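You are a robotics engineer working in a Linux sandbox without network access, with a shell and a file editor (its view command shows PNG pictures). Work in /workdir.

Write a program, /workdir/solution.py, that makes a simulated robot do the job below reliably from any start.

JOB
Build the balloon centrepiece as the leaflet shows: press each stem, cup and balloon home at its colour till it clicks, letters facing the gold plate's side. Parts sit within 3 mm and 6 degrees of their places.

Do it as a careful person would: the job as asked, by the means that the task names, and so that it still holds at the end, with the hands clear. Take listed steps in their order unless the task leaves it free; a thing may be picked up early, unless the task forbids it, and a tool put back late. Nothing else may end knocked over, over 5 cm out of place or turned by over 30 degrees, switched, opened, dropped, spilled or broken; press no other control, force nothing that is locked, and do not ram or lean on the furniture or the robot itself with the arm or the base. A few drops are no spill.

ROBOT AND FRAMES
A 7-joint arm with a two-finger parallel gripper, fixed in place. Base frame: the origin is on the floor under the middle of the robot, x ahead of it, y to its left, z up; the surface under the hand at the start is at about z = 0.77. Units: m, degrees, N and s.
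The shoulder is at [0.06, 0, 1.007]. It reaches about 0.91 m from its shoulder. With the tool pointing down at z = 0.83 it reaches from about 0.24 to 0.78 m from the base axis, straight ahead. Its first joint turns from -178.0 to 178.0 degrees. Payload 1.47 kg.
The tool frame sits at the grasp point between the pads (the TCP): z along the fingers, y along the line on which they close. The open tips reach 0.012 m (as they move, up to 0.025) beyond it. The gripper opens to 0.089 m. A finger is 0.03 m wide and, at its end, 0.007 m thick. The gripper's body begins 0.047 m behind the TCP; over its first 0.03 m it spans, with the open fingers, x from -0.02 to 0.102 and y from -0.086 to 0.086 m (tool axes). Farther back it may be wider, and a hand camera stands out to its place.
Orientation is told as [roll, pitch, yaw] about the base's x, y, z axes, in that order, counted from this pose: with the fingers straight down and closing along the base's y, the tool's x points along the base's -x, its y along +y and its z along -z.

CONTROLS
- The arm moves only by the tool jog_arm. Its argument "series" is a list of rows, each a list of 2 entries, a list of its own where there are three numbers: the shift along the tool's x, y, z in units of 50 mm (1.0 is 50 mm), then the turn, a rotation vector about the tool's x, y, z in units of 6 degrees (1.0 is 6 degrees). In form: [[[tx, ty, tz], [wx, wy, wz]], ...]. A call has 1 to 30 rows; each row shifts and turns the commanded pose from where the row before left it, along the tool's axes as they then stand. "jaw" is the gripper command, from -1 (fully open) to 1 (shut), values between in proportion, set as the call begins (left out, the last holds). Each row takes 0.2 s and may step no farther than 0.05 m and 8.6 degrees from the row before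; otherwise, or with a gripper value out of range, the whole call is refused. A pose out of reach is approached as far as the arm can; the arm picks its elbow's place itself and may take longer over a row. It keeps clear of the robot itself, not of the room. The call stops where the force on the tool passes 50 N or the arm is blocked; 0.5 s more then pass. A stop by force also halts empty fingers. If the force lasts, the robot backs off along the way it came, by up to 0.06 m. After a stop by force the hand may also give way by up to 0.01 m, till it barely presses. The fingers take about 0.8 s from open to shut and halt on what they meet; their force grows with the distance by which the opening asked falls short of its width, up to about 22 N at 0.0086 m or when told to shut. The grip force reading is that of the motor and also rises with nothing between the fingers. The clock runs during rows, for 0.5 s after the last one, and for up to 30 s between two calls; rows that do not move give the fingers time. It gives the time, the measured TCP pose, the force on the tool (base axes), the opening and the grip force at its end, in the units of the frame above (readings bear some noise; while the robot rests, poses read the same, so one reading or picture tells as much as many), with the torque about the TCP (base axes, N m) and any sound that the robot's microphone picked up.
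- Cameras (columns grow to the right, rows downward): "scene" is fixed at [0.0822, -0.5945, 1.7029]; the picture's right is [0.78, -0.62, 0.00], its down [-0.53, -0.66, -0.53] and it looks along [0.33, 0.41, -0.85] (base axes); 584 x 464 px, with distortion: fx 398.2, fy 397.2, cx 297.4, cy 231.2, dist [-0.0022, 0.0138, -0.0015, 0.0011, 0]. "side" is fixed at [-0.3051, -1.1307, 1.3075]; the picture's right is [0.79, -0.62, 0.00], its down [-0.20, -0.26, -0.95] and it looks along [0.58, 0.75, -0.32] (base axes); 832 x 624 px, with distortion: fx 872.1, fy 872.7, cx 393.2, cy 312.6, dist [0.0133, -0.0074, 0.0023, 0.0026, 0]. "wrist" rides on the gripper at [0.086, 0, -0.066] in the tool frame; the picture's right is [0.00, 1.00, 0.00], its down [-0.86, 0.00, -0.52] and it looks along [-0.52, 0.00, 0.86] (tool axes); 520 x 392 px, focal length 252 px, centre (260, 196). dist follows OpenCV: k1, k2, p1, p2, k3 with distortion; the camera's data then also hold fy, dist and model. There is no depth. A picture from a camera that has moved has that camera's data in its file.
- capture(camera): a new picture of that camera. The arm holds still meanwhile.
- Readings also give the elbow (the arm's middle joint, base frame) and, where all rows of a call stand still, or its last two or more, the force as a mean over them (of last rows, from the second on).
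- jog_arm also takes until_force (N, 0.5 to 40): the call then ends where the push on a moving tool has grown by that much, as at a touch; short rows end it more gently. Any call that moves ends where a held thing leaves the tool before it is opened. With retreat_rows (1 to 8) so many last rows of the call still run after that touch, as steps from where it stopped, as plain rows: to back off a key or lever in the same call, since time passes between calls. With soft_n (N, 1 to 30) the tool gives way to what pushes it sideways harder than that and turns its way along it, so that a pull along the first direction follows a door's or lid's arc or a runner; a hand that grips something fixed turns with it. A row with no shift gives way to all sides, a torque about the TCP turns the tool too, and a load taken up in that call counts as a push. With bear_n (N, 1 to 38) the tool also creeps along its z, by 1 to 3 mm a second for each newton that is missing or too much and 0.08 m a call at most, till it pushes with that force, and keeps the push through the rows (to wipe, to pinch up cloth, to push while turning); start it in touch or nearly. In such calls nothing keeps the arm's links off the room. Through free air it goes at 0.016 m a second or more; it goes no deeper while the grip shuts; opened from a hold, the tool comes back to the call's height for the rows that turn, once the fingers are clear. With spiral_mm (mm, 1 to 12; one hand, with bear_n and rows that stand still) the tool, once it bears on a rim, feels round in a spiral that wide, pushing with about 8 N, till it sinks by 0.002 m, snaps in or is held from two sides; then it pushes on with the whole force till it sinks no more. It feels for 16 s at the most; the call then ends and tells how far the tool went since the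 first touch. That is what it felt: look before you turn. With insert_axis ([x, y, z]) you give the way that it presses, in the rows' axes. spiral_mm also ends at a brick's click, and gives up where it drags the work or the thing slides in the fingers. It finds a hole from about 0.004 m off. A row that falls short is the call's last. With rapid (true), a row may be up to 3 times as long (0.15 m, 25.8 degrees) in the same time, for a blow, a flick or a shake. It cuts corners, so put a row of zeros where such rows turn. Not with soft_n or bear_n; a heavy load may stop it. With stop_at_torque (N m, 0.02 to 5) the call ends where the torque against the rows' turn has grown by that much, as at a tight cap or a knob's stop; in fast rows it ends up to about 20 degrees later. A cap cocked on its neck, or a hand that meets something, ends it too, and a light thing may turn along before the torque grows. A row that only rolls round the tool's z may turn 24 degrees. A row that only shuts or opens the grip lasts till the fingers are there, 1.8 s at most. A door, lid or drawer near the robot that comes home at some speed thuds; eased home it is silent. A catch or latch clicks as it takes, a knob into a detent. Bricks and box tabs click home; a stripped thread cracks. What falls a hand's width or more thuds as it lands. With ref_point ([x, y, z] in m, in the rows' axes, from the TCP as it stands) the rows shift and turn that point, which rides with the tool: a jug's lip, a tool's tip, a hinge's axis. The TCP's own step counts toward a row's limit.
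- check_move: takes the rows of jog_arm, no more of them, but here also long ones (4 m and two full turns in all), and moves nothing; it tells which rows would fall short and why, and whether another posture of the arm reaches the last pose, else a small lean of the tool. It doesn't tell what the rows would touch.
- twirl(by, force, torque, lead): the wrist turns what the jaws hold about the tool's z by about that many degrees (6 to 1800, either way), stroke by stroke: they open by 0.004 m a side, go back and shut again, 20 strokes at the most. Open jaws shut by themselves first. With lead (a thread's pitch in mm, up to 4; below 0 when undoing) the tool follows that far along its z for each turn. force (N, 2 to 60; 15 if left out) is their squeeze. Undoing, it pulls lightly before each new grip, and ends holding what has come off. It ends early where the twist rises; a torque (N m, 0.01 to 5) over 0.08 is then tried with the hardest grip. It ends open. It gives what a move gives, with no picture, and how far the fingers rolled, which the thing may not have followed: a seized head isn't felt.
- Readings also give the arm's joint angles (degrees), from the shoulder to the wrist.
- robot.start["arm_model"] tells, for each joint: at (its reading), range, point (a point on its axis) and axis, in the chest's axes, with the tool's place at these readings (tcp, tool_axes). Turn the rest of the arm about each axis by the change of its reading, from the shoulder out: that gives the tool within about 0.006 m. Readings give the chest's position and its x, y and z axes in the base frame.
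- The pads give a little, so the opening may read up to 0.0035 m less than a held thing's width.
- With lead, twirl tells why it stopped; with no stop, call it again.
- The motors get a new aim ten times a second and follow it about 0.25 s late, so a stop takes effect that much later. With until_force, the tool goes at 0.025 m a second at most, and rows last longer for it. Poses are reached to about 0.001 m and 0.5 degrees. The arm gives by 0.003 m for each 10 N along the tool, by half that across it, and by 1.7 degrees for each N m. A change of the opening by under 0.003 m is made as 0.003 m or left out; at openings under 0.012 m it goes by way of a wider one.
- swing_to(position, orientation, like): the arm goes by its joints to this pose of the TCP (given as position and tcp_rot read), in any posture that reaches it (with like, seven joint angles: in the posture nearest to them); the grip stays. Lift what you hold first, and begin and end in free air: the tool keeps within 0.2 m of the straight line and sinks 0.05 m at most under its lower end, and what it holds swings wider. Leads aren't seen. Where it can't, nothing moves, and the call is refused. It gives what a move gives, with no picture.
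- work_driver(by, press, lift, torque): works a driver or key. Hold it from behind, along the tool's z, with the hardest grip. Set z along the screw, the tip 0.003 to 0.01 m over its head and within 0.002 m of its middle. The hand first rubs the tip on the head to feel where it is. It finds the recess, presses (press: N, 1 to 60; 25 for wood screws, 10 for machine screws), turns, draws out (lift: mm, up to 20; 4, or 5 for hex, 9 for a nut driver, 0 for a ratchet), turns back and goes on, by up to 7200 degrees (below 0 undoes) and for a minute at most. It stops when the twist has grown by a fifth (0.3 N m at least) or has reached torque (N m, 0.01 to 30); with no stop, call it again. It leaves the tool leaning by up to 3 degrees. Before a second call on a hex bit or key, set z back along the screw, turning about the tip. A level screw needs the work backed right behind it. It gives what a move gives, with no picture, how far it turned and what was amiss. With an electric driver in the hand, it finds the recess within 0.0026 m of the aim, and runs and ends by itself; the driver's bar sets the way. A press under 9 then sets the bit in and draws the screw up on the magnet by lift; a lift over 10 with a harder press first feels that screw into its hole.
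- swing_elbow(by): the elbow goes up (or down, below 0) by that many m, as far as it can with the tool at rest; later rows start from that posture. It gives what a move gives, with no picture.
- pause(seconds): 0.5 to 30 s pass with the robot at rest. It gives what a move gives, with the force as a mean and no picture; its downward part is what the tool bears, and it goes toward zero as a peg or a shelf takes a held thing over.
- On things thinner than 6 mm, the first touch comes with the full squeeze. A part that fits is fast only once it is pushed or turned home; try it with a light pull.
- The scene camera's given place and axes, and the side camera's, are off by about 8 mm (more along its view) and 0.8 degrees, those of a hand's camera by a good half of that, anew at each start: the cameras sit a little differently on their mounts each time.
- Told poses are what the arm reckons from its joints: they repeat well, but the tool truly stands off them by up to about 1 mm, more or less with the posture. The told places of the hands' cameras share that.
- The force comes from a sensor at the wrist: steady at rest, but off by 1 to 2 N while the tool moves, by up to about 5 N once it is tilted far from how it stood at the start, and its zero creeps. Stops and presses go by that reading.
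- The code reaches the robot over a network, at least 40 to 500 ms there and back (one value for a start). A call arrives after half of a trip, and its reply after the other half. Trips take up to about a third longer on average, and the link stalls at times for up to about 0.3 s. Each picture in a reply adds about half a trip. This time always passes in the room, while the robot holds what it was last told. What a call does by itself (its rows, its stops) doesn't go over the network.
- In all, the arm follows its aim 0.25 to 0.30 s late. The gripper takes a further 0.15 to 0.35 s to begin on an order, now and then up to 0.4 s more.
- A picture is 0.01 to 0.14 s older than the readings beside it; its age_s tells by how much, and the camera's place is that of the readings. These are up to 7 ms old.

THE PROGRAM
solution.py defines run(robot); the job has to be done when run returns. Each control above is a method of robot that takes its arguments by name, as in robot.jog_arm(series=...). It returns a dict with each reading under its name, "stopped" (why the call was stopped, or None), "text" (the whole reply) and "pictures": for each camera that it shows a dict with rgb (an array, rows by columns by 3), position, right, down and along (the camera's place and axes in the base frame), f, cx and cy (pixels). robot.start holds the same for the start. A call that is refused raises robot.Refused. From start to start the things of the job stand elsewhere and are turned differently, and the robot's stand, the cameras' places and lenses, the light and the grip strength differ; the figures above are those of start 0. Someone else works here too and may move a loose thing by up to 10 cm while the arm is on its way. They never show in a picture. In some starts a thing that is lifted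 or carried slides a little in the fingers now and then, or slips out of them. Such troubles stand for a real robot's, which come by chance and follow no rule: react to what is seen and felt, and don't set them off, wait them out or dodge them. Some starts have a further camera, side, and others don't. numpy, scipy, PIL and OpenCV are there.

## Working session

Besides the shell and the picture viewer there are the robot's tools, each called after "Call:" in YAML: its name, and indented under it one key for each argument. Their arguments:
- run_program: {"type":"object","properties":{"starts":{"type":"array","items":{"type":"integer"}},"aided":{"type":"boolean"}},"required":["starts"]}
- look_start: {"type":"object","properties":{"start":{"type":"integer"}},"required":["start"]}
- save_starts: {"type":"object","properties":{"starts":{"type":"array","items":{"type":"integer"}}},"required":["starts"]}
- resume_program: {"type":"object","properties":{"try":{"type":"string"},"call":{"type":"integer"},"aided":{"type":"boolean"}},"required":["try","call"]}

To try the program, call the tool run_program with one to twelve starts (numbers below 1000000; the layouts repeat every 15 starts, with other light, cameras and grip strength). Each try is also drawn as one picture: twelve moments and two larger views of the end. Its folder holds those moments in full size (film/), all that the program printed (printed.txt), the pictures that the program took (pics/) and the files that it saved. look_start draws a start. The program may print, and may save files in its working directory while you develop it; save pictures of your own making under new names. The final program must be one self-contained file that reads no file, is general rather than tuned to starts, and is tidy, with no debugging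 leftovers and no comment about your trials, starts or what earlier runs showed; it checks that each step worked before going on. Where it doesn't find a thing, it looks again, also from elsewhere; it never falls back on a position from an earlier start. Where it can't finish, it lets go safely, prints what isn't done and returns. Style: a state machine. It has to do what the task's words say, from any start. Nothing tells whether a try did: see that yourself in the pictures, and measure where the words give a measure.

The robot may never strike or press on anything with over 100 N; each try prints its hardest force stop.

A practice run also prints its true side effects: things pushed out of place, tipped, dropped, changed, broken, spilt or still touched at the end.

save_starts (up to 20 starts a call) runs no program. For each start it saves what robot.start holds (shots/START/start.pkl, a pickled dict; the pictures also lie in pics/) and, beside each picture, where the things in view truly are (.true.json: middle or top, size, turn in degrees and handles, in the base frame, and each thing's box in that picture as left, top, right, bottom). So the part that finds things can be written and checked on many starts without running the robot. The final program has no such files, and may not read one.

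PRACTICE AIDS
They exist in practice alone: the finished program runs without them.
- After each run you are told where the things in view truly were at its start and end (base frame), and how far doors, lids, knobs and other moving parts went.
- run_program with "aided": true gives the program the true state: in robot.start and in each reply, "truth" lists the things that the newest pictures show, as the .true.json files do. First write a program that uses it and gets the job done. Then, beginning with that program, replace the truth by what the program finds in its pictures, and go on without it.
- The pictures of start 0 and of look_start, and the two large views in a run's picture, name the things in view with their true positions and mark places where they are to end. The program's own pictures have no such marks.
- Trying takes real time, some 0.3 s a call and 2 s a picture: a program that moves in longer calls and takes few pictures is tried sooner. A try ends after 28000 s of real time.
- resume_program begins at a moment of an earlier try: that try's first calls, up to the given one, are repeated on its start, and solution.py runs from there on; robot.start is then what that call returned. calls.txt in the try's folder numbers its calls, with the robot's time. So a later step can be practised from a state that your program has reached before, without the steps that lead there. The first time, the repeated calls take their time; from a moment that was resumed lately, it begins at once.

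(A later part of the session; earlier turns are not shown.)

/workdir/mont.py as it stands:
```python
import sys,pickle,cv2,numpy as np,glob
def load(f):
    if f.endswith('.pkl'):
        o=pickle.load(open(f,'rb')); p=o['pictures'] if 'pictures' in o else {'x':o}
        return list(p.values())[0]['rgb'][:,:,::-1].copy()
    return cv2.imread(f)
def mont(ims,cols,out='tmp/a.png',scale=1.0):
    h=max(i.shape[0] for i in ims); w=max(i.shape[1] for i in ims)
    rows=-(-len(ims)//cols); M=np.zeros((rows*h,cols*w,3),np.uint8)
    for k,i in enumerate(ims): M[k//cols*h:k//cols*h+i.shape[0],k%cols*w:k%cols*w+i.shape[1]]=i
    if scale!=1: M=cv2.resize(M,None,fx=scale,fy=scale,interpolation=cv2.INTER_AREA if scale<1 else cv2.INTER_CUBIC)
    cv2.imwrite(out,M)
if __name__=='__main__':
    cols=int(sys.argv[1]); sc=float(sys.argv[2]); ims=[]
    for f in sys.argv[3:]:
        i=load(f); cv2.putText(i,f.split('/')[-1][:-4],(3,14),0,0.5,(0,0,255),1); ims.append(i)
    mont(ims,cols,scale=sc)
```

```bash
cd /workdir; cat src/50_plan.py
```

```text
# ---------------------------------------------------------------------------------------------------
# Choosing grasps, postures and paths
# ---------------------------------------------------------------------------------------------------

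BACK, RISE = 0.07, 0.035
SPINS = turn(UP, np.arange(24) * 15 * DEG)


def backed(tools, distance=BACK):
    return tools @ shift(-UP * distance)


def raised(tools, height=RISE):
    return shift(UP * height) @ tools


def short_of(value, enough):
    """A cost that is 0 where the value is enough and 1 where it is zero."""
    return np.maximum(1 - value / enough, 0) ** 2


def leaning(tilts):
    """Tool orientations that point down, lean by these degrees about the closing line, and face either way."""
    tilts = np.array(tilts) * DEG
    return np.vstack([aimed(np.c_[np.sin(tilts), 0 * tilts, -np.cos(tilts)], side * EY) for side in (1, -1)])


@dataclasses.dataclass
class Grasp:
    """The tool's pose and the pads' contact, both in the part's frame, with the part's width there."""
    tool: np.ndarray
    contact: np.ndarray
    width: float
    opening: float


@dataclasses.dataclass
class Move:
    """A part to take, in its resting pose, and whether it goes straight to its place or is laid down first."""
    cost: float = np.inf
    part: Part = None
    direct: bool = False
    grasp: Grasp = None
    rest: np.ndarray = None
    posture: np.ndarray = None


class Grasps:
    """The ways to hold a part at one width: a table of orientations by places on the part and the pads.

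    The pads either lie along a shaft (two heights on the part), or pinch it at one height, or at its two ends.
    """

    def __init__(self, part, width, opening, turns, bias=0.0, shaft=None, pinch=(0.0,)):
        self.width, self.opening, self.turns = width, opening, turns
        if shaft is None:
            spots = grid([np.mean(pinch) / MM], [0, -6, 6, -11, 11], [4, 5.5, 7, 9, 13, 18]) * MM
        else:
            heights = np.maximum(shaft[1] / MM - np.array([4, 9, 14, 19, 26, 45, 70]), shaft[0] / MM)
            spots = grid(np.unique(heights), [0, -10, 10], [3, 4.5, 6, 8, 11, 16]) * MM
        height, across, depth = spots.T
        self.contacts = shift(np.outer(height, UP)) @ turns[:, None]
        self.tools = self.contacts @ shift(np.c_[across, 0 * depth, depth - fingertip(width)])
        touched = moved(inverse(self.tools), np.outer(pinch if shaft is None else np.arange(*shaft, MM), UP))
        inward = fingertip(width) - touched[..., 2]
        margins = np.min([0.015 - np.abs(touched[..., 0]), inward - 1.5 * MM, 0.039 - inward], 0)
        if shaft is None:
            weakness = np.where(margins.min(-1) > 0.4 * MM, 2 * short_of(margins.min(-1), 0.012), np.inf)
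        else:
            length = np.sum(margins > 0.5 * MM, -1) * MM
            weakness = np.where(length > 4 * MM, 2 * short_of(length, 0.024) + 2 * (height - part.foot), np.inf)
        self.cost = bias + weakness + 0.4 * (1 + turns[:, None, 2, 2]) + 0.6 * np.abs(turns[:, None, 2, 1])
        if part.kind is Kind.BALLOON and width < LENS[0]:
            peg_hidden = unit((self.tools @ CAMERA)[..., :3, 3])[..., 2] > 0.25
            self.cost += 0.6 * peg_hidden
        fits = Gripper(width).gap(self.tools, part.balls) > -0.8 * MM
        for distance in (0, 0.012, 0.03):
            fits &= Gripper(opening).gap(backed(self.tools, distance), part.balls) > 1.5 * MM
        self.cost[~fits] = np.inf

    def grasp(self, way, spot):
        return Grasp(self.tools[way, spot], self.contacts[way, spot], self.width, self.opening)


@functools.lru_cache(None)
def grasps_of(part):
    foot, top = part.foot, part.top
    tilts = leaning([0, 15, 30, 40, 50, 60, 70, 80, 90, 100, 115, 130, 145])
    skews = grid([-6, 0, 6], [0], [-20, -10, 0, 10, 20]) * DEG
    endwise = (aimed(EX, np.array([UP, -UP]))[:, None] @ turn(skews)).reshape(-1, 4, 4)
    if part.kind is Kind.STEM:
        shaft = (foot + 0.022, top - 0.001)
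        found = [Grasps(part, 0.010, 0.022, tilts, 0, shaft), Grasps(part, 0.010, 0.015, tilts, 0.8, shaft),
                 Grasps(part, 0.0148, 0.023, tilts, 1, pinch=[foot + 0.0172]),
                 Grasps(part, 0.0072, 0.017, tilts, 1, (foot + 0.001, foot + 0.013))]
        if top - foot < 0.07:
            found.append(Grasps(part, 0.055, 0.064, endwise, 0.2, pinch=[foot, top]))
        return found
    if part.kind is Kind.CUP:
        return [Grasps(part, 0.0176, 0.031, tilts, 0, (foot + 0.001, -0.011)), Grasps(part, 0.0284, 0.039, tilts, 0.6),
                Grasps(part, 0.036, 0.046, endwise, 1, pinch=[foot, top])]
    edgewise = turn(EY, np.arange(-75, 76, 15) * DEG)[:, None] @ turn(UP, np.pi / 2) @ leaning(range(0, 151, 15))
    return [Grasps(part, 0.036, 0.048, tilts), Grasps(part, 0.0842, WIDE_OPEN, edgewise.reshape(-1, 4, 4), 0.4)]


class Planner:
    def __init__(self, arm, room, parts):
        self.arm, self.room, self.parts = arm, room, parts
        self.random = np.random.default_rng(0)
        self.daring = 0

    def balls(self, *without):
        return np.vstack([self.room.knobs] + [part.balls_at(part.pose) for part in self.parts
                                              if part.pose is not None and part not in without])

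    def gaps(self, tools, width, balls, load=None):
        """How far the hand, with a load of balls, stays from the room and from other balls, up to 3 cm."""
        gripper, found = Gripper(width), [np.zeros((0, 2))]
        own = np.c_[gripper.points, np.zeros(len(gripper.points))]
        own = own if load is None else np.vstack([own, load])
        for batch in (tools[first:first + 128] for first in range(0, len(tools), 128)):
            points = moved(batch, own[:, :3])
            low, high = points.min((0, 1)) - 0.05, points.max((0, 1)) + 0.05
            near = balls[np.all((balls[:, :3] > low) & (balls[:, :3] < high), 1)]
            gap = gripper.gap(batch, near)
            if load is not None and len(near):
                between = cdist(points[:, -len(load):].reshape(-1, 3), near[:, :3]) - near[:, 3]
                gap = np.minimum(gap, np.min(between.min(1).reshape(len(batch), -1) - load[:, 3], 1))
            found.append(np.c_[np.min(self.room.solid.within(low, high).distance(points) - own[:, 3], 1), gap])
        return np.minimum(np.vstack(found), 0.03).T

    def arm_gap(self, q, balls):
        centres, own = self.arm.body(q)
        parts = np.min(cdist(centres.reshape(-1, 3), balls[::4, :3]) - balls[::4, 3], 1) - 5 * MM
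        gaps = np.minimum(self.room.solid.distance(centres), parts.reshape(centres.shape[:2]))
        return np.minimum(np.min(gaps - self.arm.RADII, 1), own)

    def access(self, tools, width, opening, balls):
        """The cost of coming to these poses open and leaving them upward shut, or the other way round."""
        cost = np.zeros(len(tools))
        steps = [(tools, opening, 0), (tools, width, 0)] + [(backed(tools, d), opening, d) for d in (0.01, 0.025, 0.045, BACK)]
        for poses, size, away in steps + [(raised(tools, d), width, d) for d in (0.015, RISE)]:
            left = np.isfinite(cost)
            room, parts = self.gaps(poses[left], size, balls) - away * 0.06 + self.daring
            squeeze = 0.5 * short_of(room, 3 * MM) + 1.5 * short_of(parts, 6 * MM)
            cost[left] = np.maximum(cost[left], np.where((room > 0.7 * MM) & (parts > 0), squeeze, np.inf))
        return cost

    def postures(self, tools, balls, near=None):
        """For each pose, the best posture and its cost."""
        seeds = self.arm.seeds(tools)
        if near is not None:
            seeds = np.concatenate([seeds, np.tile(near, (len(tools), 1, 1))], 1)
        targets = np.repeat(tools, seeds.shape[1], 0)
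        q, reached = self.arm.solve(targets, seeds.reshape(-1, 7), 16, 10)
        cost, gap = np.full(len(q), np.inf), self.arm_gap(q[reached], balls)
        cost[reached] = np.where(gap > 5 * MM, self.arm.strain(q[reached], targets[reached]) + short_of(gap, 0.04), np.inf)
        if near is not None:
            cost += 0.05 * norm(q - near, axis=1)
        best = np.arange(len(tools)) * seeds.shape[1] + cost.reshape(seeds.shape[:2]).argmin(1)
        return q[best], cost[best]

    def reach(self, tools, balls, near=None):
        """The cost of reaching each pose, and the postures backed off from it and raised above it."""
        cost, ends = np.full(len(tools), np.inf), np.zeros((2, len(tools), 7))
        chosen = np.flatnonzero(tools[:, 2, 2] < 0.3)
        if len(chosen):
            q, cost[chosen] = self.postures(tools[chosen], balls, near)
            for end, targets in zip(ends, (backed(tools[chosen]), raised(tools[chosen]))):
                end[chosen], reached = self.arm.solve(targets, q, 6)
                reached &= (np.abs(end[chosen] - q).max(1) < 40 * DEG) & (self.arm_gap(end[chosen], balls) > 5 * MM)
                cost[chosen] += np.where(reached, 0.3 * self.arm.strain(end[chosen], targets), np.inf)
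        return cost, ends[0], ends[1]

    def best(self, tools, cost, width, opening, balls, near):
        """The index of the best of these poses with its backed and raised postures, or None."""
        cost = cost + self.access(tools, width, opening, balls)
        order = np.argsort(cost)[:np.isfinite(cost).sum()]
        for batch in (order[first:first + 80] for first in range(0, len(order), 80)):
            strain, back, up = self.reach(tools[batch], balls, near)
            index = np.argmin(cost[batch] + strain)
            if np.isfinite(strain[index]):
                return batch[index], back[index], up[index]
        return None

    def seats(self, part):
        """The poses in which a part may be set in, and the cost of having to turn it afterwards."""
        askew = np.abs(SPINS[:, 0, 1]) * (part.kind is Kind.BALLOON)
        return self.room.weight @ part.home @ SPINS, np.where(askew > 0.01, 0.7 + askew, 0)

    def pick(self, part, near, direct, without=()):
        """The best way to take a part; if direct, one that can also set it in.  Each failure adds some chance."""
        balls, best = self.balls(part, *without), Move()
        rests = part.pose @ (SPINS[::12] if part.kind is Kind.BALLOON else turn(UP, upper_spin(part.pose)) @ SPINS)
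        seats, askew = self.seats(part)
        for grasps in grasps_of(part):
            typical = grasps.tools[np.arange(len(grasps.cost)), grasps.cost.argmin(1)]
            tools = rests @ grasps.tools[:, :, None]
            tips = moved(tools, grid([-0.015, 0.015], np.array([-1, 1]) * (grasps.opening / 2 + 0.007),
                                     [fingertip(grasps.opening)]))
            cost = np.where(tips[..., 2].min(-1) > self.room.table, grasps.cost[..., None], np.inf)
            cost += 0.4 * part.failures * self.random.random((len(typical), 1, len(rests)))
            way, rest = np.nonzero(np.isfinite(cost).any(1) & (tools[:, 0, :, 2, 2] < -0.3))
            taking, setting = np.full(cost.shape[::2], np.inf), np.zeros((len(typical), len(seats)))
            taking[way, rest] = self.reach(tools[way, cost[way, :, rest].argmin(1), rest], balls)[0]
            ways = np.flatnonzero(np.isfinite(taking).any(1))
            if direct and len(ways):
                poses = (seats @ typical[ways, None]).reshape(-1, 4, 4)
                setting[ways] = self.reach(poses, balls)[0].reshape(len(ways), -1) + askew
            cost += taking[:, None]
            bound = cost.min(2) + setting.min(1)[:, None]
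            order = np.argsort(bound, None)[:np.isfinite(bound).sum()]
            for batch in (order[first:first + 24] for first in range(0, len(order), 24)):
                way, spot = np.unravel_index(batch, bound.shape)
                if bound[way[0], spot[0]] > best.cost - 0.1:
                    break
                first, second = cost[way, spot], setting[way]
                left = first + second.min(1)[:, None] < best.cost
                first[left] += self.access(tools[way, spot][left], grasps.width, grasps.opening, balls)
                first[~left] = np.inf
                if direct:
                    left = second + first.min(1)[:, None] < best.cost
                    poses = seats @ grasps.tools[way, spot][:, None]
                    second[left] += self.access(poses[left], grasps.width, grasps.opening, balls)
                    second[~left] = np.inf
                total = first.min(1) + second.min(1)
                index = total.argmin()
                if total[index] < best.cost:
                    grasp, rest = grasps.grasp(way[index], spot[index]), rests[first[index].argmin()]
                    strain, back, _ = self.reach((rest @ grasp.tool)[None], balls, near)
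                    if np.isfinite(strain[0]):
                        best = Move(total[index], part, direct, grasp, rest, back[0])
        return best

    def loose(self, *without):
        return [part for part in self.parts if part.pose is not None and not part.mounted and part not in without]

    def lifting(self, part, grasp):
        """The pose to which a grasped part is lifted, on the line that least disturbs its neighbours."""
        tool = part.pose @ grasp.tool
        slants = np.vstack([np.zeros(3), circle(8) * 0.5, circle(8) * 1.1])
        if part.pose[2, 2] > 0.95:
            return raised(tool)
        ways = shift((UP + slants) * RISE * np.array([0.25, 0.5, 0.75, 1])[:, None, None]) @ tool
        gaps = self.gaps(ways.reshape(-1, 4, 4), grasp.width, self.balls(part), part.balls_at(inverse(grasp.tool)))
        return ways[-1, np.argmax(np.minimum(gaps.min(0).reshape(4, -1).min(0), MM) - 2 * MM * norm(slants, axis=1))]

    def unblock(self, part, near, waiting=()):
        """A move that lays aside a part which keeps the hand from this one."""
        wish = self.pick(part, near, False, self.loose())
        if wish.part is None or len(waiting) > 2:
            return Move()
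        tool, grasp = (wish.rest @ wish.grasp.tool)[None], wish.grasp
        for other in sorted(self.loose(part, *waiting), key=lambda other: norm(other.pose[:3, 3] - tool[0, :3, 3])):
            if self.access(tool, grasp.width, grasp.opening, other.balls_at(other.pose))[0] > 1:
                move = self.pick(other, near, False)
                move = move if move.part else self.unblock(other, near, (part, *waiting))
                if move.part:
                    return move
        return Move()

    def next_move(self, wanted, near):
        """What to do next to get one of the wanted parts to its place."""
        best = Move()
        for part in sorted(wanted, key=lambda part: (part.failures, -part.pose[2, 2])):
            best = min(best, self.pick(part, near, True), key=lambda move: move.cost)
            if best.cost < 2:
                break
        if best.cost > 3:
            for part in wanted:
                move = self.pick(part, near, False)
                move.cost += 2 + 3 * part.parkings
                best = min(best, move, key=lambda move: move.cost)
        if best.cost > 4.5:
            for part in wanted:
                move = self.unblock(part, near)
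                move.cost += 3 + (3 * move.part.parkings if move.part else 0)
                best = min(best, move, key=lambda move: move.cost)
        return best

    def setting(self, part, grasp, near):
        """The pose at which to set a held part in, and the posture above it; or None."""
        seats, askew = self.seats(part)
        found = self.best(seats @ grasp.tool, askew, grasp.width, grasp.opening, self.balls(part), near)
        return found and (seats[found[0]], found[2])

    def free_spots(self, part):
        """A few places on the table, well apart, where there is room for a part."""
        room = self.room
        spots = grid(room.front + np.arange(0.08, 0.45, 0.02), np.arange(room.right + 0.1, room.left, 0.02), [room.table])
        free = np.minimum(Boxes(room.solid.boxes[1:]).distance(spots), cdist(spots, self.balls(part)[:, :3]).min(1))
        cost = (4 * short_of(free - part.top, 0.08) + 2 * np.abs(norm(spots[:, :2], axis=1) - 0.45)
                + 0.5 * norm(spots - part.pose[:3, 3], axis=1) + short_of(spots[:, 0] - room.front, 0.16))
        cost[free < part.top + 0.015] = np.inf
        for _ in range(4):
            if np.isfinite(cost.min()):
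                spot = spots[cost.argmin()]
                cost[norm(spots - spot, axis=1) < 0.09] = np.inf
                yield spot

    def parking(self, part, grasp, near):
        """A pose on free table from which a held part can best be taken anew, and the posture above it; or None."""
        angles = grid(np.arange(-60, 61, 5), np.arange(-60, 61, 10)) * DEG
        tools = turn(EY, angles[:, 0]) @ turn(EX, angles[:, 1]) @ TOOL_DOWN
        rests = tools @ inverse(grasp.tool)
        lowest = np.minimum(moved(rests, part.corners)[..., 2].min(1) - MM,
                            moved(tools, Gripper(grasp.opening).points)[..., 2].min(1) - 2.5 * MM)
        heights = moved(rests, part.middle[None])[:, 0, 2] - lowest
        if part.kind is Kind.CUP:
            heights[rests[:, 2, 2] > 0.995] = 0.011
        flattest = np.argsort(heights)[[0, 1, 3, 8, 14, 24]]
        headings = np.arctan2(rests[flattest, 1, 2], rests[flattest, 0, 2])
        rests = turn(UP, -headings) @ shift(-np.c_[rests[:, :2, 3], lowest])[flattest] @ rests[flattest]
        held, balls, best = part.pose, self.balls(part), (np.inf, None)
        for rank, (spot, aside) in enumerate(itertools.product(self.free_spots(part), (0, 70, -70))):
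            heading = np.arctan2(spot[1], spot[0]) + np.pi + (aside + np.array([0, 20, -20])) * DEG
            poses = (shift(spot) @ turn(UP, heading)[:, None] @ rests).reshape(-1, 4, 4)
            found = self.best(poses @ grasp.tool, np.tile(150 * heights[flattest], 3), grasp.width, grasp.opening, balls, near)
            if found:
                part.pose = poses[found[0]]
                cost = min(self.pick(part, near, True).cost, 9) + 150 * heights[flattest[found[0] % len(flattest)]]
                best = min(best, (cost - 150 * heights.min(), (part.pose, found[2])), key=lambda choice: choice[0])
                part.pose = held
            if best[0] < 1.8 + 0.3 * rank:
                break
        return best[1]

    def pressing(self, part, near):
        """A pose of the tool in its lean on top of a part, the opening for it, and the backed posture; or None."""
        opening = 0.018 if part.kind is Kind.CUP else 0.0
        turns = (SPINS[:, None] @ leaning([0, 12, 24, 36])).reshape(-1, 4, 4)
        edge = np.c_[-0.014 * np.sign(np.round(turns[:, 2, 0], 3)), np.zeros(len(turns)), np.full(len(turns), fingertip(opening))]
        tools = shift(moved(part.pose, UP[None] * part.top)) @ turns @ shift(-edge)
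        cost = 0.6 * (edge[:, 0] != 0) + 3 * (1 + turns[:, 2, 2])
        found = self.best(tools, cost, opening, opening, self.balls(part), near)
        return found and (tools[found[0]], opening, found[1])

    def twisting(self, part, angle, near):
        """A grasp from which a set balloon can be turned about its peg, and the backed posture; or None."""
        grasps, balls = grasps_of(part)[0], self.balls(part)
        way, spot = np.nonzero(np.isfinite(grasps.cost) & (grasps.turns[:, None, 2, 2] < -0.7))
        tools = (part.pose @ SPINS[::12, None] @ grasps.tools[way, spot]).reshape(-1, 4, 4)
        cost = np.tile(grasps.cost[way, spot] + 6 * (1 + grasps.turns[way, 2, 2]), 2)
        for share in (0.5, 1):
            turned = part.pose @ turn(UP, angle * share) @ inverse(part.pose) @ tools
            cost += self.access(turned, grasps.width, grasps.opening, balls) / 2
        cost += self.reach(turned, balls)[0]
        found = self.best(tools, cost, grasps.width, grasps.opening, balls, near)
        return found and (tools[found[0]], grasps, found[1])

    def viewpoint(self, target, eye, roll, near, width, load=None, without=()):
        """A posture from which the camera sees the target from about this offset, turned as asked (or any way)."""
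        ways = np.vstack([unit(eye), directions(160)])
        ways = ways[(angle_between(ways, eye) < 40 * DEG) & (ways[:, 2] > 0.3)]
        balls = self.balls(*without)
        toward = balls[:, :3] - target
        along = ways @ toward.T
        in_line = (norm(toward - along[..., None] * ways[:, None], axis=-1) < balls[:, 3] + 0.01) & (along > 0.05)
        hidden = in_line.any(1) | self.room.screens.hide(target + UP * 0.005, target + ways * norm(eye))
        way, far, spin = grid(range(len(ways)), (0, 1, 2, 4), range(8)).T
        down = circle(8)[spin] @ turn(UP, np.pi + (roll or 0))[:3, :3].T
        cameras = aimed(-ways[way], down, target + ways[way] * (norm(eye) + 0.05 * far[:, None]))
        tools = cameras @ inverse(CAMERA)
        cost = 2 * angle_between(ways, eye)[way] + 1.5 * hidden[way] + 0.4 * far
        if roll is not None:
            cost += 0.5 * np.minimum(spin, 8 - spin)
        cost[self.gaps(tools, width, balls, load).min(0) < 0.025] = np.inf
        order = np.argsort(cost)[:np.isfinite(cost).sum()]
        for batch in (order[first:first + 60] for first in range(0, len(order), 60)):
            q, strain = self.postures(tools[batch], balls, near)
            index = np.argmin(cost[batch] + 0.5 * strain + 0.1 * norm(q - near, axis=1))
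            if np.isfinite(strain[index]):
                return q[index]
        return None

    def route(self, start, goal, width, load=None, without=()):
        """Postures that lead from the start to the goal by free straight moves of the joints, or None."""
        balls = self.balls(*without)

        def gap(q):
            return np.minimum(self.gaps(self.arm.chain(q)[0], width, balls, load).min(0), self.arm_gap(q, balls) + 0.01)

        def is_free(a, b):
            q = np.linspace(a, b, int(norm(b - a) / (1.5 * DEG)) + 2)
            needed = np.min([0.6 * least + 0.02 * norm(q - end, axis=1) - MM for end, least in zip(ends, tight)], 0)
            return all(np.all(gap(q[first::3]) > np.minimum(needed[first::3], 0.02)) for first in (1, 0, 2) if len(q) > first)

        ends = np.array([start, goal])
        tight, places = gap(ends), self.arm.chain(ends)[0][:, :3, 3]
        share, lift = grid([0, 0.33, 0.67, 1], [0.04, 0.1, 0.2]).T[..., None]
        between = start + share * (goal - start)
        tools = self.arm.chain(between)[0]
        tools[:, :3, 3] = places[0] + share * (places[1] - places[0]) + lift * UP
        tools[:, 0, 3] -= lift[:, 0] * np.clip(2 * (tools[:, 0, 3] - 0.55), 0, 0.6)
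        lifted, reached = self.arm.solve(tools, between)
        share, lean = grid([0, 0.5, 1], [-15 * DEG, -35 * DEG]).T[..., None]
        nodes = np.vstack([ends, lifted[reached], start + share * (goal - start) + lean * np.eye(7)[1]])
        for _ in range(4):
            nodes = np.vstack([ends, np.clip(nodes[2:], self.arm.low + 4 * DEG, self.arm.high - 4 * DEG)])
            nodes = nodes[np.r_[True, True, gap(nodes[2:]) > np.minimum(tight.min(), 0.02)]]
            places = self.arm.chain(nodes)[0][:, :3, 3]
            path = shortest_path(cdist(places, places) + 0.1 * cdist(nodes, nodes) + 0.03, lambda pair: is_free(*nodes[pair]))
            if path:
                return nodes[path]
            nodes = np.vstack([nodes, self.random.choice(nodes, 20) + self.random.normal(0, 20 * DEG, (20, 7))])
        return None


def shortest_path(lengths, is_free):
    """The nodes on the shortest way from node 0 to node 1 along free links, or None."""
    queue, visited = [(0, 0, [0])], set()
    while queue:
        _, spent, path = heapq.heappop(queue)
        if path[-1] in visited or len(path) > 1 and not is_free(path[-2:]):
            continue
        if path[-1] == 1:
            return path
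        visited.add(path[-1])
        for node in set(range(len(lengths))) - visited:
            further = spent + lengths[path[-1], node]
            heapq.heappush(queue, (further + lengths[node, 1], further, path + [node]))
    return None


def upper_spin(T):
    """The turn about a round part's axis that makes its y axis level."""
    return np.arctan2(T[2, 1], T[2, 0])
```

```bash
cd /workdir; cat src/35_room.py src/45_arm.py; cat rv.py
```

```text
# ---------------------------------------------------------------------------------------------------
# The table and what stands on it
# ---------------------------------------------------------------------------------------------------

TABLE = 0.77
TABLE_LOW, TABLE_HIGH = np.array([0.15, -0.75]), np.array([1.0, 0.7])


def box(low, high, frame=np.eye(4)):
    low, high = np.array(low, float), np.array(high, float)
    return frame @ shift((low + high) / 2), np.abs(high - low) / 2


class Boxes:
    def __init__(self, boxes):
        self.boxes = boxes
        into = inverse(np.array([T for T, _ in boxes]))
        self.axes = into[:, :3, :3].transpose(2, 1, 0).reshape(3, -1).astype(np.float32)
        self.origins = into[:, :3, 3].T.astype(np.float32)
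        self.halves = np.array([half for _, half in boxes], np.float32).T

    def within(self, low, high):
        """The first box and those that may reach between two corners."""
        beyond = np.maximum(np.abs(self.local((low + high) / 2)) - self.halves, 0)
        extent = (np.abs(self.axes.T) @ (high - low) / 2).reshape(3, -1)
        return Boxes([self.boxes[0]] + list(itertools.compress(self.boxes[1:], np.all(beyond < extent, 0)[1:])))

    def local(self, points):
        flat = points.reshape(-1, 3).astype(np.float32) @ self.axes
        return flat.reshape(points.shape + (len(self.boxes),)) + self.origins

    def distance(self, points):
        """The distance from each point to the nearest box (below zero inside it)."""
        beyond = np.abs(self.local(points)) - self.halves
        return np.min(norm(np.maximum(beyond, 0), axis=-2) + np.minimum(beyond.max(-2), 0), -1)

    def hide(self, eye, points):
        """Whether a box stands between the eye and each point."""
        start = self.local(eye)
        rays = self.local(points + unit(eye - points) * 2 * MM) - start
        rays = np.where(np.abs(rays) < 1e-7, 1e-7, rays)
        a, b = (-self.halves - start) / rays, (self.halves - start) / rays
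        return np.any(np.maximum(np.minimum(a, b).max(-2), 0) < np.minimum(np.maximum(a, b).min(-2), 1), -1)


class Map:
    """What the views agree on at the table's level: a hue and a saturation for each cell."""

    STEP = 2.5 * MM
    LOW, SIZE = np.array([0.1, -0.85]), (390, 680)

    def __init__(self, views, height):
        corner = np.r_[self.LOW, height]

        def laid(name, border=0):
            return np.array([view.level(getattr(view, name), corner, self.STEP, self.SIZE, border) for view in views])

        labels, rgb = laid("label", DARK), laid("rgb")
        self.warmth = self.quantile(np.clip(laid("warmth"), 0, 20), labels == OTHER, 0.5)
        self.saturation = self.quantile(laid("saturation"), labels != DARK, 0.7, 1.0)
        self.seen = np.any(labels != DARK, 0)
        lit = ndimage.minimum_filter(labels != DARK, (1, 5, 5))
        self.edges = [self.quantile(norm(np.roll(rgb, 1, axis) - np.roll(rgb, -1, axis), axis=-1), lit, 0.3, 0.0)
                      for axis in (1, 2)]
        self.places = (self.LOW + grid(*map(np.arange, self.SIZE)) * self.STEP).reshape(self.SIZE + (2,))

    @staticmethod
    def quantile(layers, valid, share, default=np.nan):
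        rank = np.rint(share * (valid.sum(0) - 1)).astype(int)
        ranked = np.take_along_axis(np.sort(np.where(valid, layers, np.inf), 0), np.maximum(rank, 0)[None], 0)[0]
        return np.where(np.isfinite(ranked), ranked, default)

    def within(self, frame, half):
        local = (self.places - frame[:2, 3]) @ frame[:2, :2]
        return np.all(np.abs(local) < half[:2], -1)

    def match(self, values, inner, outer, limit, headings):
        """The level pose at which the values at the inner points most exceed those at the outer ones."""
        def scores(candidates):
            frames = turn(UP, candidates[:, 2])[:, :2, :2].swapaxes(1, 2)
            cells = [(candidates[:, None, :2] + points @ frames - self.LOW) / self.STEP for points in (inner, outer)]
            a, b = (cv2.remap(values, at[..., ::-1].astype(np.float32), None, cv2.INTER_LINEAR, borderValue=np.nan)
                    for at in cells)
            return np.nan_to_num(np.clip((a - b) / limit, -1, 1)).mean(1)

        values = values.astype(np.float32)
        found = []
        for heading in headings:
            candidates = grid(np.arange(0.25, 0.9, 0.006), np.arange(-0.6, 0.6, 0.006), [heading])
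            found.append(candidates[scores(candidates).argmax()])
        found = np.array(found)
        best = found[scores(found).argmax()]
        for width in (1, 0.3):
            near = np.linspace(-width, width, 9)
            candidates = best + grid(near * 0.006, near * 0.006, near * 3 * DEG)
            fits = scores(candidates)
            best = candidates[fits > fits.max() - 0.004].mean(0)
        return shift([best[0], best[1], 0]) @ turn(UP, best[2]), fits.max()

    def plate(self, values, half):
        """A rack's plate, which is yellower than the table.  Its y axis points away from the robot."""
        along = np.linspace(-0.92, 0.92, 12)
        rim = np.vstack([grid(along, [-1, 1]), grid([-1, 1], along)])
        outward = np.where(np.abs(rim) == 1, rim, 0) * 4.5 * MM
        return self.match(values, rim * half - outward, rim * half + outward, 7.0, np.arange(-135, -44, 3) * DEG)

    def board(self, values, half_width):
        """The foot of the leaflet: a white strip with table before it and at both its ends."""
        along = np.linspace(-0.95, 0.95, 20) * half_width
        ends = grid([-1, 1], np.linspace(0.004, 0.016, 5))
        inner = np.vstack([grid(along, [0.005]), ends * [half_width - 0.008, 1]])
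        outer = np.vstack([grid(along, [-0.005]), ends * [half_width + 0.018, 1]])
        return self.match(values, inner, outer, 1.0, np.arange(-135, -44, 2) * DEG)

    def line(self, axis, span, low, high):
        """The place, between low and high along an axis, of the clearest edge that runs through a span."""
        places = self.LOW[axis] + np.arange(self.SIZE[axis]) * self.STEP
        strength = np.sum(np.minimum(self.edges[axis], 0.08) * span, 1 - axis) / np.maximum(span.sum(1 - axis), 20)
        return places[np.argmax(strength * (places > low) * (places < high))]


class Room:
    """Boxes for the table, the wall, the weight, the racks, the leaflet and other tall things."""

    def __init__(self):
        self.table, self.weight = TABLE, np.eye(4)
        self.low_things, self.tall_things, self.racks = [], [], []
        self.front = self.back = self.right = self.left = None
        self.keep_above(0.29)

    def keep_above(self, height):
        """Keeps the hand this high over the table, while what stands there is not yet known."""
        self.unknown = [box((0.25, -1, 0), (2, 1, self.table + height))] if height else []
        self.place_weight(self.weight)

    def place_weight(self, weight):
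        self.weight = weight
        half = WEIGHT_SIZE / 2
        self.weight_box = box(-half * [1, 1, 2], half * [1, 1, 0], weight)
        self.solid = Boxes([box((-2, -2, 0), (2, 2, self.table)), self.weight_box]
                           + self.low_things + self.tall_things + self.unknown)
        corners = [moved(T, grid([-1, 1], [-1, 1], [1]) * half) for T, half in self.solid.boxes[1:]]
        self.knobs = np.c_[np.vstack(corners), np.zeros(4 * len(corners))]
        self.screens = Boxes([self.weight_box] + self.low_things[:6] + self.tall_things[:1])

    def find_racks(self, plan):
        """Finds the two racks, with their rails and pegs; tells whether both were seen clearly."""
        level = shift(UP * self.table)
        warmth = np.where(plan.within(self.weight, WEIGHT_SIZE / 2 + 0.006), np.nan, plan.warmth)
        balloon_rack, first = plan.plate(warmth, np.array([0.099, 0.119]))
        warmth[plan.within(balloon_rack, np.array([0.099, 0.119]))] = np.nan
        stem_rack, second = plan.plate(warmth, np.array([0.104, 0.079]))
        self.racks = stem_rack, balloon_rack = level @ stem_rack, level @ balloon_rack
        self.low_things = [box((-0.099, -0.119, 0), (0.099, 0.119, 0.008), balloon_rack),
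                           box((-0.104, -0.079, 0), (0.104, 0.079, 0.008), stem_rack),
                           box((-0.1, 0.032, 0), (0.1, 0.068, 0.026), stem_rack)]
        self.low_things += [box((-0.08, y - 0.015, 0), (0.08, y + 0.015, 0.026), balloon_rack) for y in (-0.09, 0, 0.09)]
        self.low_things += [box((x - 0.004, -0.044, 0), (x + 0.004, -0.036, 0.018), stem_rack)
                            for x in np.arange(-2, 3) * 0.04]
        self.place_weight(self.weight)
        return min(first, second) > 0.3

    def find_bounds(self, plan):
        """Finds the leaflet, the table's edges and tall things; tells whether the leaflet was seen clearly."""
        unknown = plan.within(self.weight, WEIGHT_SIZE / 2 + 0.01) | ~plan.seen
        leaflet, score = plan.board(np.where(unknown, np.nan, cv2.blur(1.0 * (plan.saturation < 0.3), (3, 3))), 0.21)
        self.leaflet = leaflet = shift(UP * self.table) @ leaflet
        corners = np.vstack([moved(T, grid([-1, 1], [-1, 1], [0]) * half) for T, half in self.low_things[:2]])
        (near, right, _), (_, left, _) = corners.min(0), corners.max(0)
        x, y = plan.places[..., 0], plan.places[..., 1]
        self.front = plan.line(0, (y > right) & (y < left), 0.15, near - 0.008)
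        wood = plan.seen & (plan.saturation > 0.45) & (plan.warmth < 9) & (y > right) & (y < left + 0.1)
        self.back = max(x[wood.sum(1) > 30, 0].max(initial=0), leaflet[0, 3] + 0.17)
        self.right = plan.line(1, (x > self.front) & (x < self.back), -0.8, right + 0.004)
        self.left = left + 0.1
        self.tall_things = [box((-0.212, 0, 0), (0.212, 0.05, 0.305), leaflet @ turn(EX, -28 * DEG)),
                            box((-0.212, 0.1, 0), (0.212, 0.2, 0.15), leaflet),
                            box((self.back - 0.005, -2, 0), (2, 2, 3)), box((self.back - 0.22, -2, 1.42), (2, 2, 3)),
                            box((0.2, -2, 0), (2, self.right - 0.2, 1.2))]
        grey = ~unknown & (plan.saturation < 0.25) & (x > self.front) & (x < self.back - 0.03) & (y > self.right)
        blobs, count = ndimage.label(ndimage.minimum_filter(ndimage.maximum_filter(grey, 5), 17))
        for blob in range(1, count + 1):
            places = plan.places[blobs == blob]
            # Glare looks grey too, but it does not reach the back of the table, where the tall things stand.
            if len(places) > 300 and places[:, 0].max() > leaflet[0, 3] + 0.05 and not np.any(
                    plan.within(leaflet, np.array([0.21, 0.2]))[blobs == blob]):
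                low, high = places.min(0) - 0.02, places.max(0) + 0.1
                self.tall_things.append(box((*low, 0), (*high, self.table + 0.5)))
        self.place_weight(self.weight)
        return score > 0.5

    def print_corners(self):
        """Points that span the leaflet's printed face."""
        board, half = self.tall_things[0]
        return moved(board, grid(np.linspace(-1, 1, 9), [-1], np.linspace(-0.8, 1, 9)) * half)

    def is_free(self, points):
        """Whether a loose part's colour could truly be at these points, unlike a disc's or a printed one."""
        return Boxes([self.weight_box] + self.tall_things[:2]).distance(points) > 3 * MM

    def can_hold(self, part, T):
        """Whether a loose part could be resting at this pose."""
        balls = part.balls_at(T)
        middle = moved(T, part.middle[None])
        return self.is_free(middle)[0] and -0.008 < np.min(balls[:, 2] - balls[:, 3]) - self.table < 0.06

    def settled(self, part, T):
        """A part's pose, lifted if need be so that it does not sink into the table or a rack's plate."""
        corners = moved(T, part.corners)
        sunk = -Boxes(self.solid.boxes[:1] + self.low_things[:2]).distance(corners).min()
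        return shift(UP * np.clip(sunk, 0, 3 * MM)) @ T


# ---------------------------------------------------------------------------------------------------
# The robot
# ---------------------------------------------------------------------------------------------------

WIDE_OPEN = 0.0889
TOOL_DOWN = turn(EY, np.pi)
CAMERA = aimed([-0.517, 0, 0.856], [-0.856, 0, -0.517], [0.086, 0, -0.066])
STILL = [[0, 0, 0], [0, 0, 0]]


class Setback(Exception):
    """A step did not go as planned."""


def fingertip(width):
    """How far the fingertips reach beyond the TCP."""
    return np.sqrt(0.055 ** 2 - (width / 2 - 0.009) ** 2) - 0.0299


def edge_points(T, half, spacing):
    """Points along the edges of a box."""
    points = grid(*(np.linspace(-1, 1, int(2 * size / spacing) + 2) for size in half))
    return moved(T, points[np.sum(np.abs(points) == 1, 1) > 1] * half)


@functools.lru_cache(None)
class Gripper:
    """The hand at one opening, in the tool's frame: boxes for one half of it, and points on the whole."""

    def __init__(self, width):
        tip, inner = fingertip(width), width / 2
        finger = [box((-0.015, inner, tip - 0.042), (0.015, inner + 0.007, tip)),
                  box((-0.015, -0.006, -0.06), (0.015, 0, 0), shift([0, inner + 0.007, tip]) @ turn(EX, 25 * DEG)),
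                  box((-0.015, inner + 0.004, tip - 0.07), (0.015, inner + 0.02, tip - 0.028))]
        linkage = box((-0.02, inner + 0.003, -0.1), (0.02, inner + 0.042, tip - 0.05))
        body = [box((-0.024, -0.05, -0.075), (0.024, 0.05, -0.047)), box((-0.04, -0.052, -0.16), (0.04, 0.052, -0.07)),
                box((-0.051, -0.03, -0.125), (-0.03, 0.03, -0.078)), box((0, -0.012, -0.13), (0.09, 0.012, -0.06)),
                box((0.068, -0.015, -0.085), (0.104, 0.015, -0.047))]
        self.boxes = Boxes(finger + [linkage] + body)
        depths = np.array([0, 0.004, 0.008, 0.013, 0.02, 0.03, 0.042])
        side = [grid(np.linspace(-0.015, 0.015, 6), [inner, inner + 0.007], [tip])]
        side += [grid([-0.015, 0.015], [inner, inner + 0.007 + depth * 0.467], [tip - depth]) for depth in depths[1:]]
        side = np.vstack(side)
        self.fingers = [corners * [1, sign, 1] for corners in (side, edge_points(*linkage, 1)) for sign in (1, -1)]
        self.points = np.vstack(self.fingers + [edge_points(*piece, 0.05) for piece in body])

    def gap(self, tools, balls):
        """The least distance between the hand, at each of these poses, and some balls."""
        local = moved(inverse(tools), balls[:, :3])
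        local[..., 1] = np.abs(local[..., 1])
        return np.min(self.boxes.distance(local) - balls[:, 3], -1, initial=1)


class Arm:
    """The arm's kinematics, for many postures at once."""

    SEEDS = np.radians([[0, 0, 0, 90, 0, 70, 0], [0, 0, 0, 90, 70, 60, 0], [0, 0, 0, 90, -70, 60, 0],
                        [0, 0, 0, 50, 0, -30, 0]])
    # Each ball: the joint it is measured from, the joint along whose axis, how far, and its radius.
    BALLS = [(1, 2, 0.1, 0.07), (1, 2, 0.2, 0.07), (3, 3, 0.06, 0.065), (3, 3, -0.06, 0.065), (5, 4, -0.28, 0.055),
             (5, 4, -0.21, 0.055), (5, 4, -0.14, 0.055), (5, 4, -0.07, 0.062), (5, 5, 0.04, 0.055),
             (5, 5, -0.04, 0.055), (6, 6, -0.095, 0.055), (6, 6, -0.05, 0.046), (6, 6, -0.01, 0.046)]
    RADII = np.array(BALLS)[:, 3]
    TIGHTEST_ELBOW = 166 * DEG

    def __init__(self, start):
        model, chest = start["arm_model"], pose(np.transpose(start["chest axes"]), start["chest position"])
        self.at = np.radians(model["at"])
        self.low, self.high = np.radians(model["range"]).T
        self.high[3] = min(self.high[3], self.TIGHTEST_ELBOW)
        self.points, self.axes = moved(chest, np.array(model["point"])), unit(model["axis"]) @ chest[:3, :3].T
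        self.tool = chest @ aimed(model["tool_axes"][2], model["tool_axes"][1], model["tcp"])
        self.twists = np.zeros((7, 4, 4))
        self.twists[:, :3, :3] = np.cross(np.eye(3), self.axes[:, None])
        self.twists[:, :3, 3] = np.cross(self.points, self.axes)

    def chain(self, q):
        """The tool's pose, and each joint's place and axis."""
        angles = (q - self.at)[..., None, None]
        steps = np.eye(4) + np.sin(angles) * self.twists + (1 - np.cos(angles)) * (self.twists @ self.twists)
        links = np.stack(list(itertools.accumulate(np.moveaxis(steps, -3, 0), np.matmul)), -3)
        points = moved(links, self.points[:, None])[..., 0, :]
        return links[..., -1, :, :] @ self.tool, points, (links[..., :3, :3] @ self.axes[..., None])[..., 0]

    def linearise(self, q, targets):
        tools, points, axes = self.chain(q)
        error = np.c_[targets[:, :3, 3] - tools[:, :3, 3], 0.3 * rotvec(targets @ inverse(tools))]
        return np.concatenate([np.cross(axes, tools[:, None, :3, 3] - points), 0.3 * axes], -1), error

    def solve(self, targets, q, rounds=12, easing=0):
        """Postures near to q that reach the targets, and whether they do.  The first rounds ease the joints."""
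        for index in range(rounds):
            columns, error = self.linearise(q, targets)
            limits = np.maximum(self.low + 0.4 - q, 0) + np.minimum(self.high - 0.4 - q, 0)
            wish = (0.5 * limits - q * [0, 0, 0.3, 0, 0.05, 0, 0]) * (index < easing)
            error -= (wish[:, None] @ columns)[:, 0]
            damping = 1e-4 + 0.05 * np.sum(error ** 2, 1)[:, None, None]
            step = wish + (columns @ np.linalg.solve(columns.swapaxes(1, 2) @ columns + damping * np.eye(6),
                                                     error[..., None]))[..., 0]
            step *= 0.5 / np.maximum(np.abs(step).max(1, keepdims=True), 0.5)
            q = np.clip(q + step, self.low + 4 * DEG, self.high - 4 * DEG)
        return q, norm(self.linearise(q, targets)[1], axis=1) < 0.3 * MM

    def seeds(self, targets):
        """Postures, for each target, from which to solve for it."""
        q = np.tile(self.SEEDS, (len(targets), 1, 1))
        wrists = targets[:, :3, 3] - 0.2 * targets[:, :3, 2] - self.points[0]
        q[..., 0] = np.arctan2(wrists[:, 1], wrists[:, 0])[:, None]
        left = inverse(self.chain(q)[0]) @ targets[:, None]
        q[..., 6] = np.arctan2(left[..., 1, 0] - left[..., 0, 1], left[..., 0, 0] + left[..., 1, 1])
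        return q

    def body(self, q):
        """The middles of balls that fill the arm, and how far the hand stays from the robot's trunk."""
        tools, points, axes = self.chain(q)
        arm = np.stack([points[:, joint] + axes[:, axis] * along for joint, axis, along, _ in self.BALLS], 1)
        hand = moved(tools, np.array([[0, 0, -0.09], [0.07, 0, -0.07], [0, 0, 0]]))
        trunk = np.concatenate([points[:, :1] - np.outer([0, 0.1, 0.2], UP), arm[:, :1]], 1)
        far = np.concatenate([arm[:, -5:], hand], 1)
        return arm, norm(far[:, :, None] - trunk[:, None], axis=-1).min((1, 2)) - 0.135

    def strain(self, q, targets):
        """A cost for being near to a joint's limit or a singular posture, or for having the elbow aside."""
        least = np.linalg.svd(self.linearise(q, targets)[0], compute_uv=False)[:, -1]
        margins = np.minimum(q - self.low, self.high - q)
        return (np.sum(np.maximum(1 - margins / (20 * DEG), 0) ** 2, 1) + 3 * np.maximum(1 - least / 0.08, 0) ** 2
                + 0.15 * q[:, 2] ** 2 + 0.03 * q[:, 4] ** 2)


class Hand:
    """Commands the robot and keeps its latest readings."""

    def __init__(self, robot):
        self.robot = robot
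        self.clicks = 0
        self.read(robot.start)
        self.aim = self.pose

    def read(self, reply):
        self.pose = pose(Rotation.from_euler("xyz", reply["tcp_rot"], degrees=True).as_matrix(),
                         reply["position"]) @ TOOL_DOWN
        self.joints, self.width = np.radians(reply["joint angles"]), reply["width"]
        self.force, self.stopped = np.array(reply["force"]), reply["stopped"]
        self.clicks += any(word in str(reply.get("heard")) for word in ("snap", "click"))

    def jaws(self, width):
        self.read(self.robot.jog_arm(series=[STILL], jaw=float(np.clip(1 - 2 * width / WIDE_OPEN, -1, 1))))

    def glide(self, *targets, stride=0.025, **options):
        """Moves the tool along straight lines, until something stops it; tells how far short it ends."""
        begin = self.pose if norm(self.pose[:3, 3] - self.aim[:3, 3]) < 2 * MM else self.aim
        steps = np.array([offset(origin, target) for origin, target in zip((begin, *targets), targets)])
        counts = np.maximum(norm(steps[:, :3], axis=1) / stride, norm(steps[:, 3:], axis=1) / (5 * DEG)) + 1e-6
        counts = np.ceil(counts * min(1, (28 - len(steps)) / counts.sum())).astype(int)
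        rows = [[(step[:3] @ turn(step[3:], row / count)[:3, :3] / count / 0.05).tolist(),
                 (step[3:] / count / (6 * DEG)).tolist()] for step, count in zip(steps, counts) for row in range(count)]
        self.read(self.robot.jog_arm(series=rows + [STILL, STILL], **options))
        self.aim = self.pose if self.stopped else targets[-1]
        return norm(self.pose[:3, 3] - targets[-1][:3, 3])

    def settle(self, *targets, **options):
        """Brings the tool to a free pose exactly."""
        miss = self.glide(*targets, **options)
        for allowed in (0.6 * MM, 0.9 * MM):
            if not self.stopped and miss > allowed:
                miss = self.glide(targets[-1], **options)
        if miss > 3 * MM:
            raise Setback(f"the hand ended {miss / MM:.0f} mm short ({self.stopped})")

    def swing(self, target, joints):
        """Goes to a pose by the joints; tells whether the robot took the order."""
        angles = Rotation.from_matrix((target @ TOOL_DOWN)[:3, :3]).as_euler("xyz", degrees=True)
        try:
            self.read(self.robot.swing_to(position=target[:3, 3].tolist(), orientation=angles.tolist(),
                                          like=np.degrees(joints).tolist()))
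        except self.robot.Refused:
            return False
        self.aim = self.pose
        if self.stopped:
            raise Setback(f"a swing was stopped ({self.stopped})")
        return True

    def picture(self):
        return self.robot.capture(camera="wrist")["pictures"]["wrist"]
# replay helpers: rebuild the job's state at a saved picture
from dv import *
import dev
from mont import mont
class FakeRobot:
    class Refused(Exception): pass
    def __init__(s,start): s.start=start
def start_of(run):
    n=int(run.rstrip('/').split('start')[-1]); return pickle.load(open(f'/workdir/shots/{n%15}/start.pkl','rb'))
def rundir(r):
    return r if '/' in str(r) else glob.glob(f'/workdir/runs/{r}' if '_' in str(r) else f'/workdir/runs/{int(r):03d}_*')[0]
def load(run,n,job=None):
    run=rundir(run); o=pickle.load(open(f'{run}/v{n:03d}.pkl','rb'))
    j=job
    if j is None:
        j=Job(FakeRobot(start_of(run)))
        j.camera.mount=o['mount']; j.camera.gains=o['gains']; j.room.__dict__.update(o['room']); j.room.place_weight(j.room.weight)
        for p,(T,C,m) in zip(j.parts,o['parts']): p.pose,p.covariance,p.mounted=T,C,m
        j.grasp=o['grasp'] and Grasp(**o['grasp']); j.part=None if o['part'] is None else j.parts[o['part']]
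        j.hand.pose=o['pose']; j.hand.joints=o['joints']; j.hand.width=o['width']
    fingers=[moved(o['pose'],c) for c in Gripper(o['width']).fingers]
    v=View(o['pictures']['wrist'],j.camera,fingers); v.name=f'v{n}'; v.o=o; v.truth={t['name']:t for t in o.get('truth',[])}
    return j,v
def views(run,ns,state=None):
    j=load(run,state or ns[-1])[0]; return j,[load(run,n,j)[1] for n in ns]
def P(j,name): return next(p for p in j.parts if p.name==name)
def inhand(run,ns,size=300):
    ims=[]
    for n in ns:
        j,v=load(run,n); T=j.hand.pose@inverse(j.grasp.tool); sp=max(j.part.top,-j.part.foot)*1.2
        ims.append([crop_fit(v,j.part.shape,T,T[:3,3],size,sp,l) for l in (False,True)])
    mont([i[0] for i in ims]+[i[1] for i in ims],len(ims))
```

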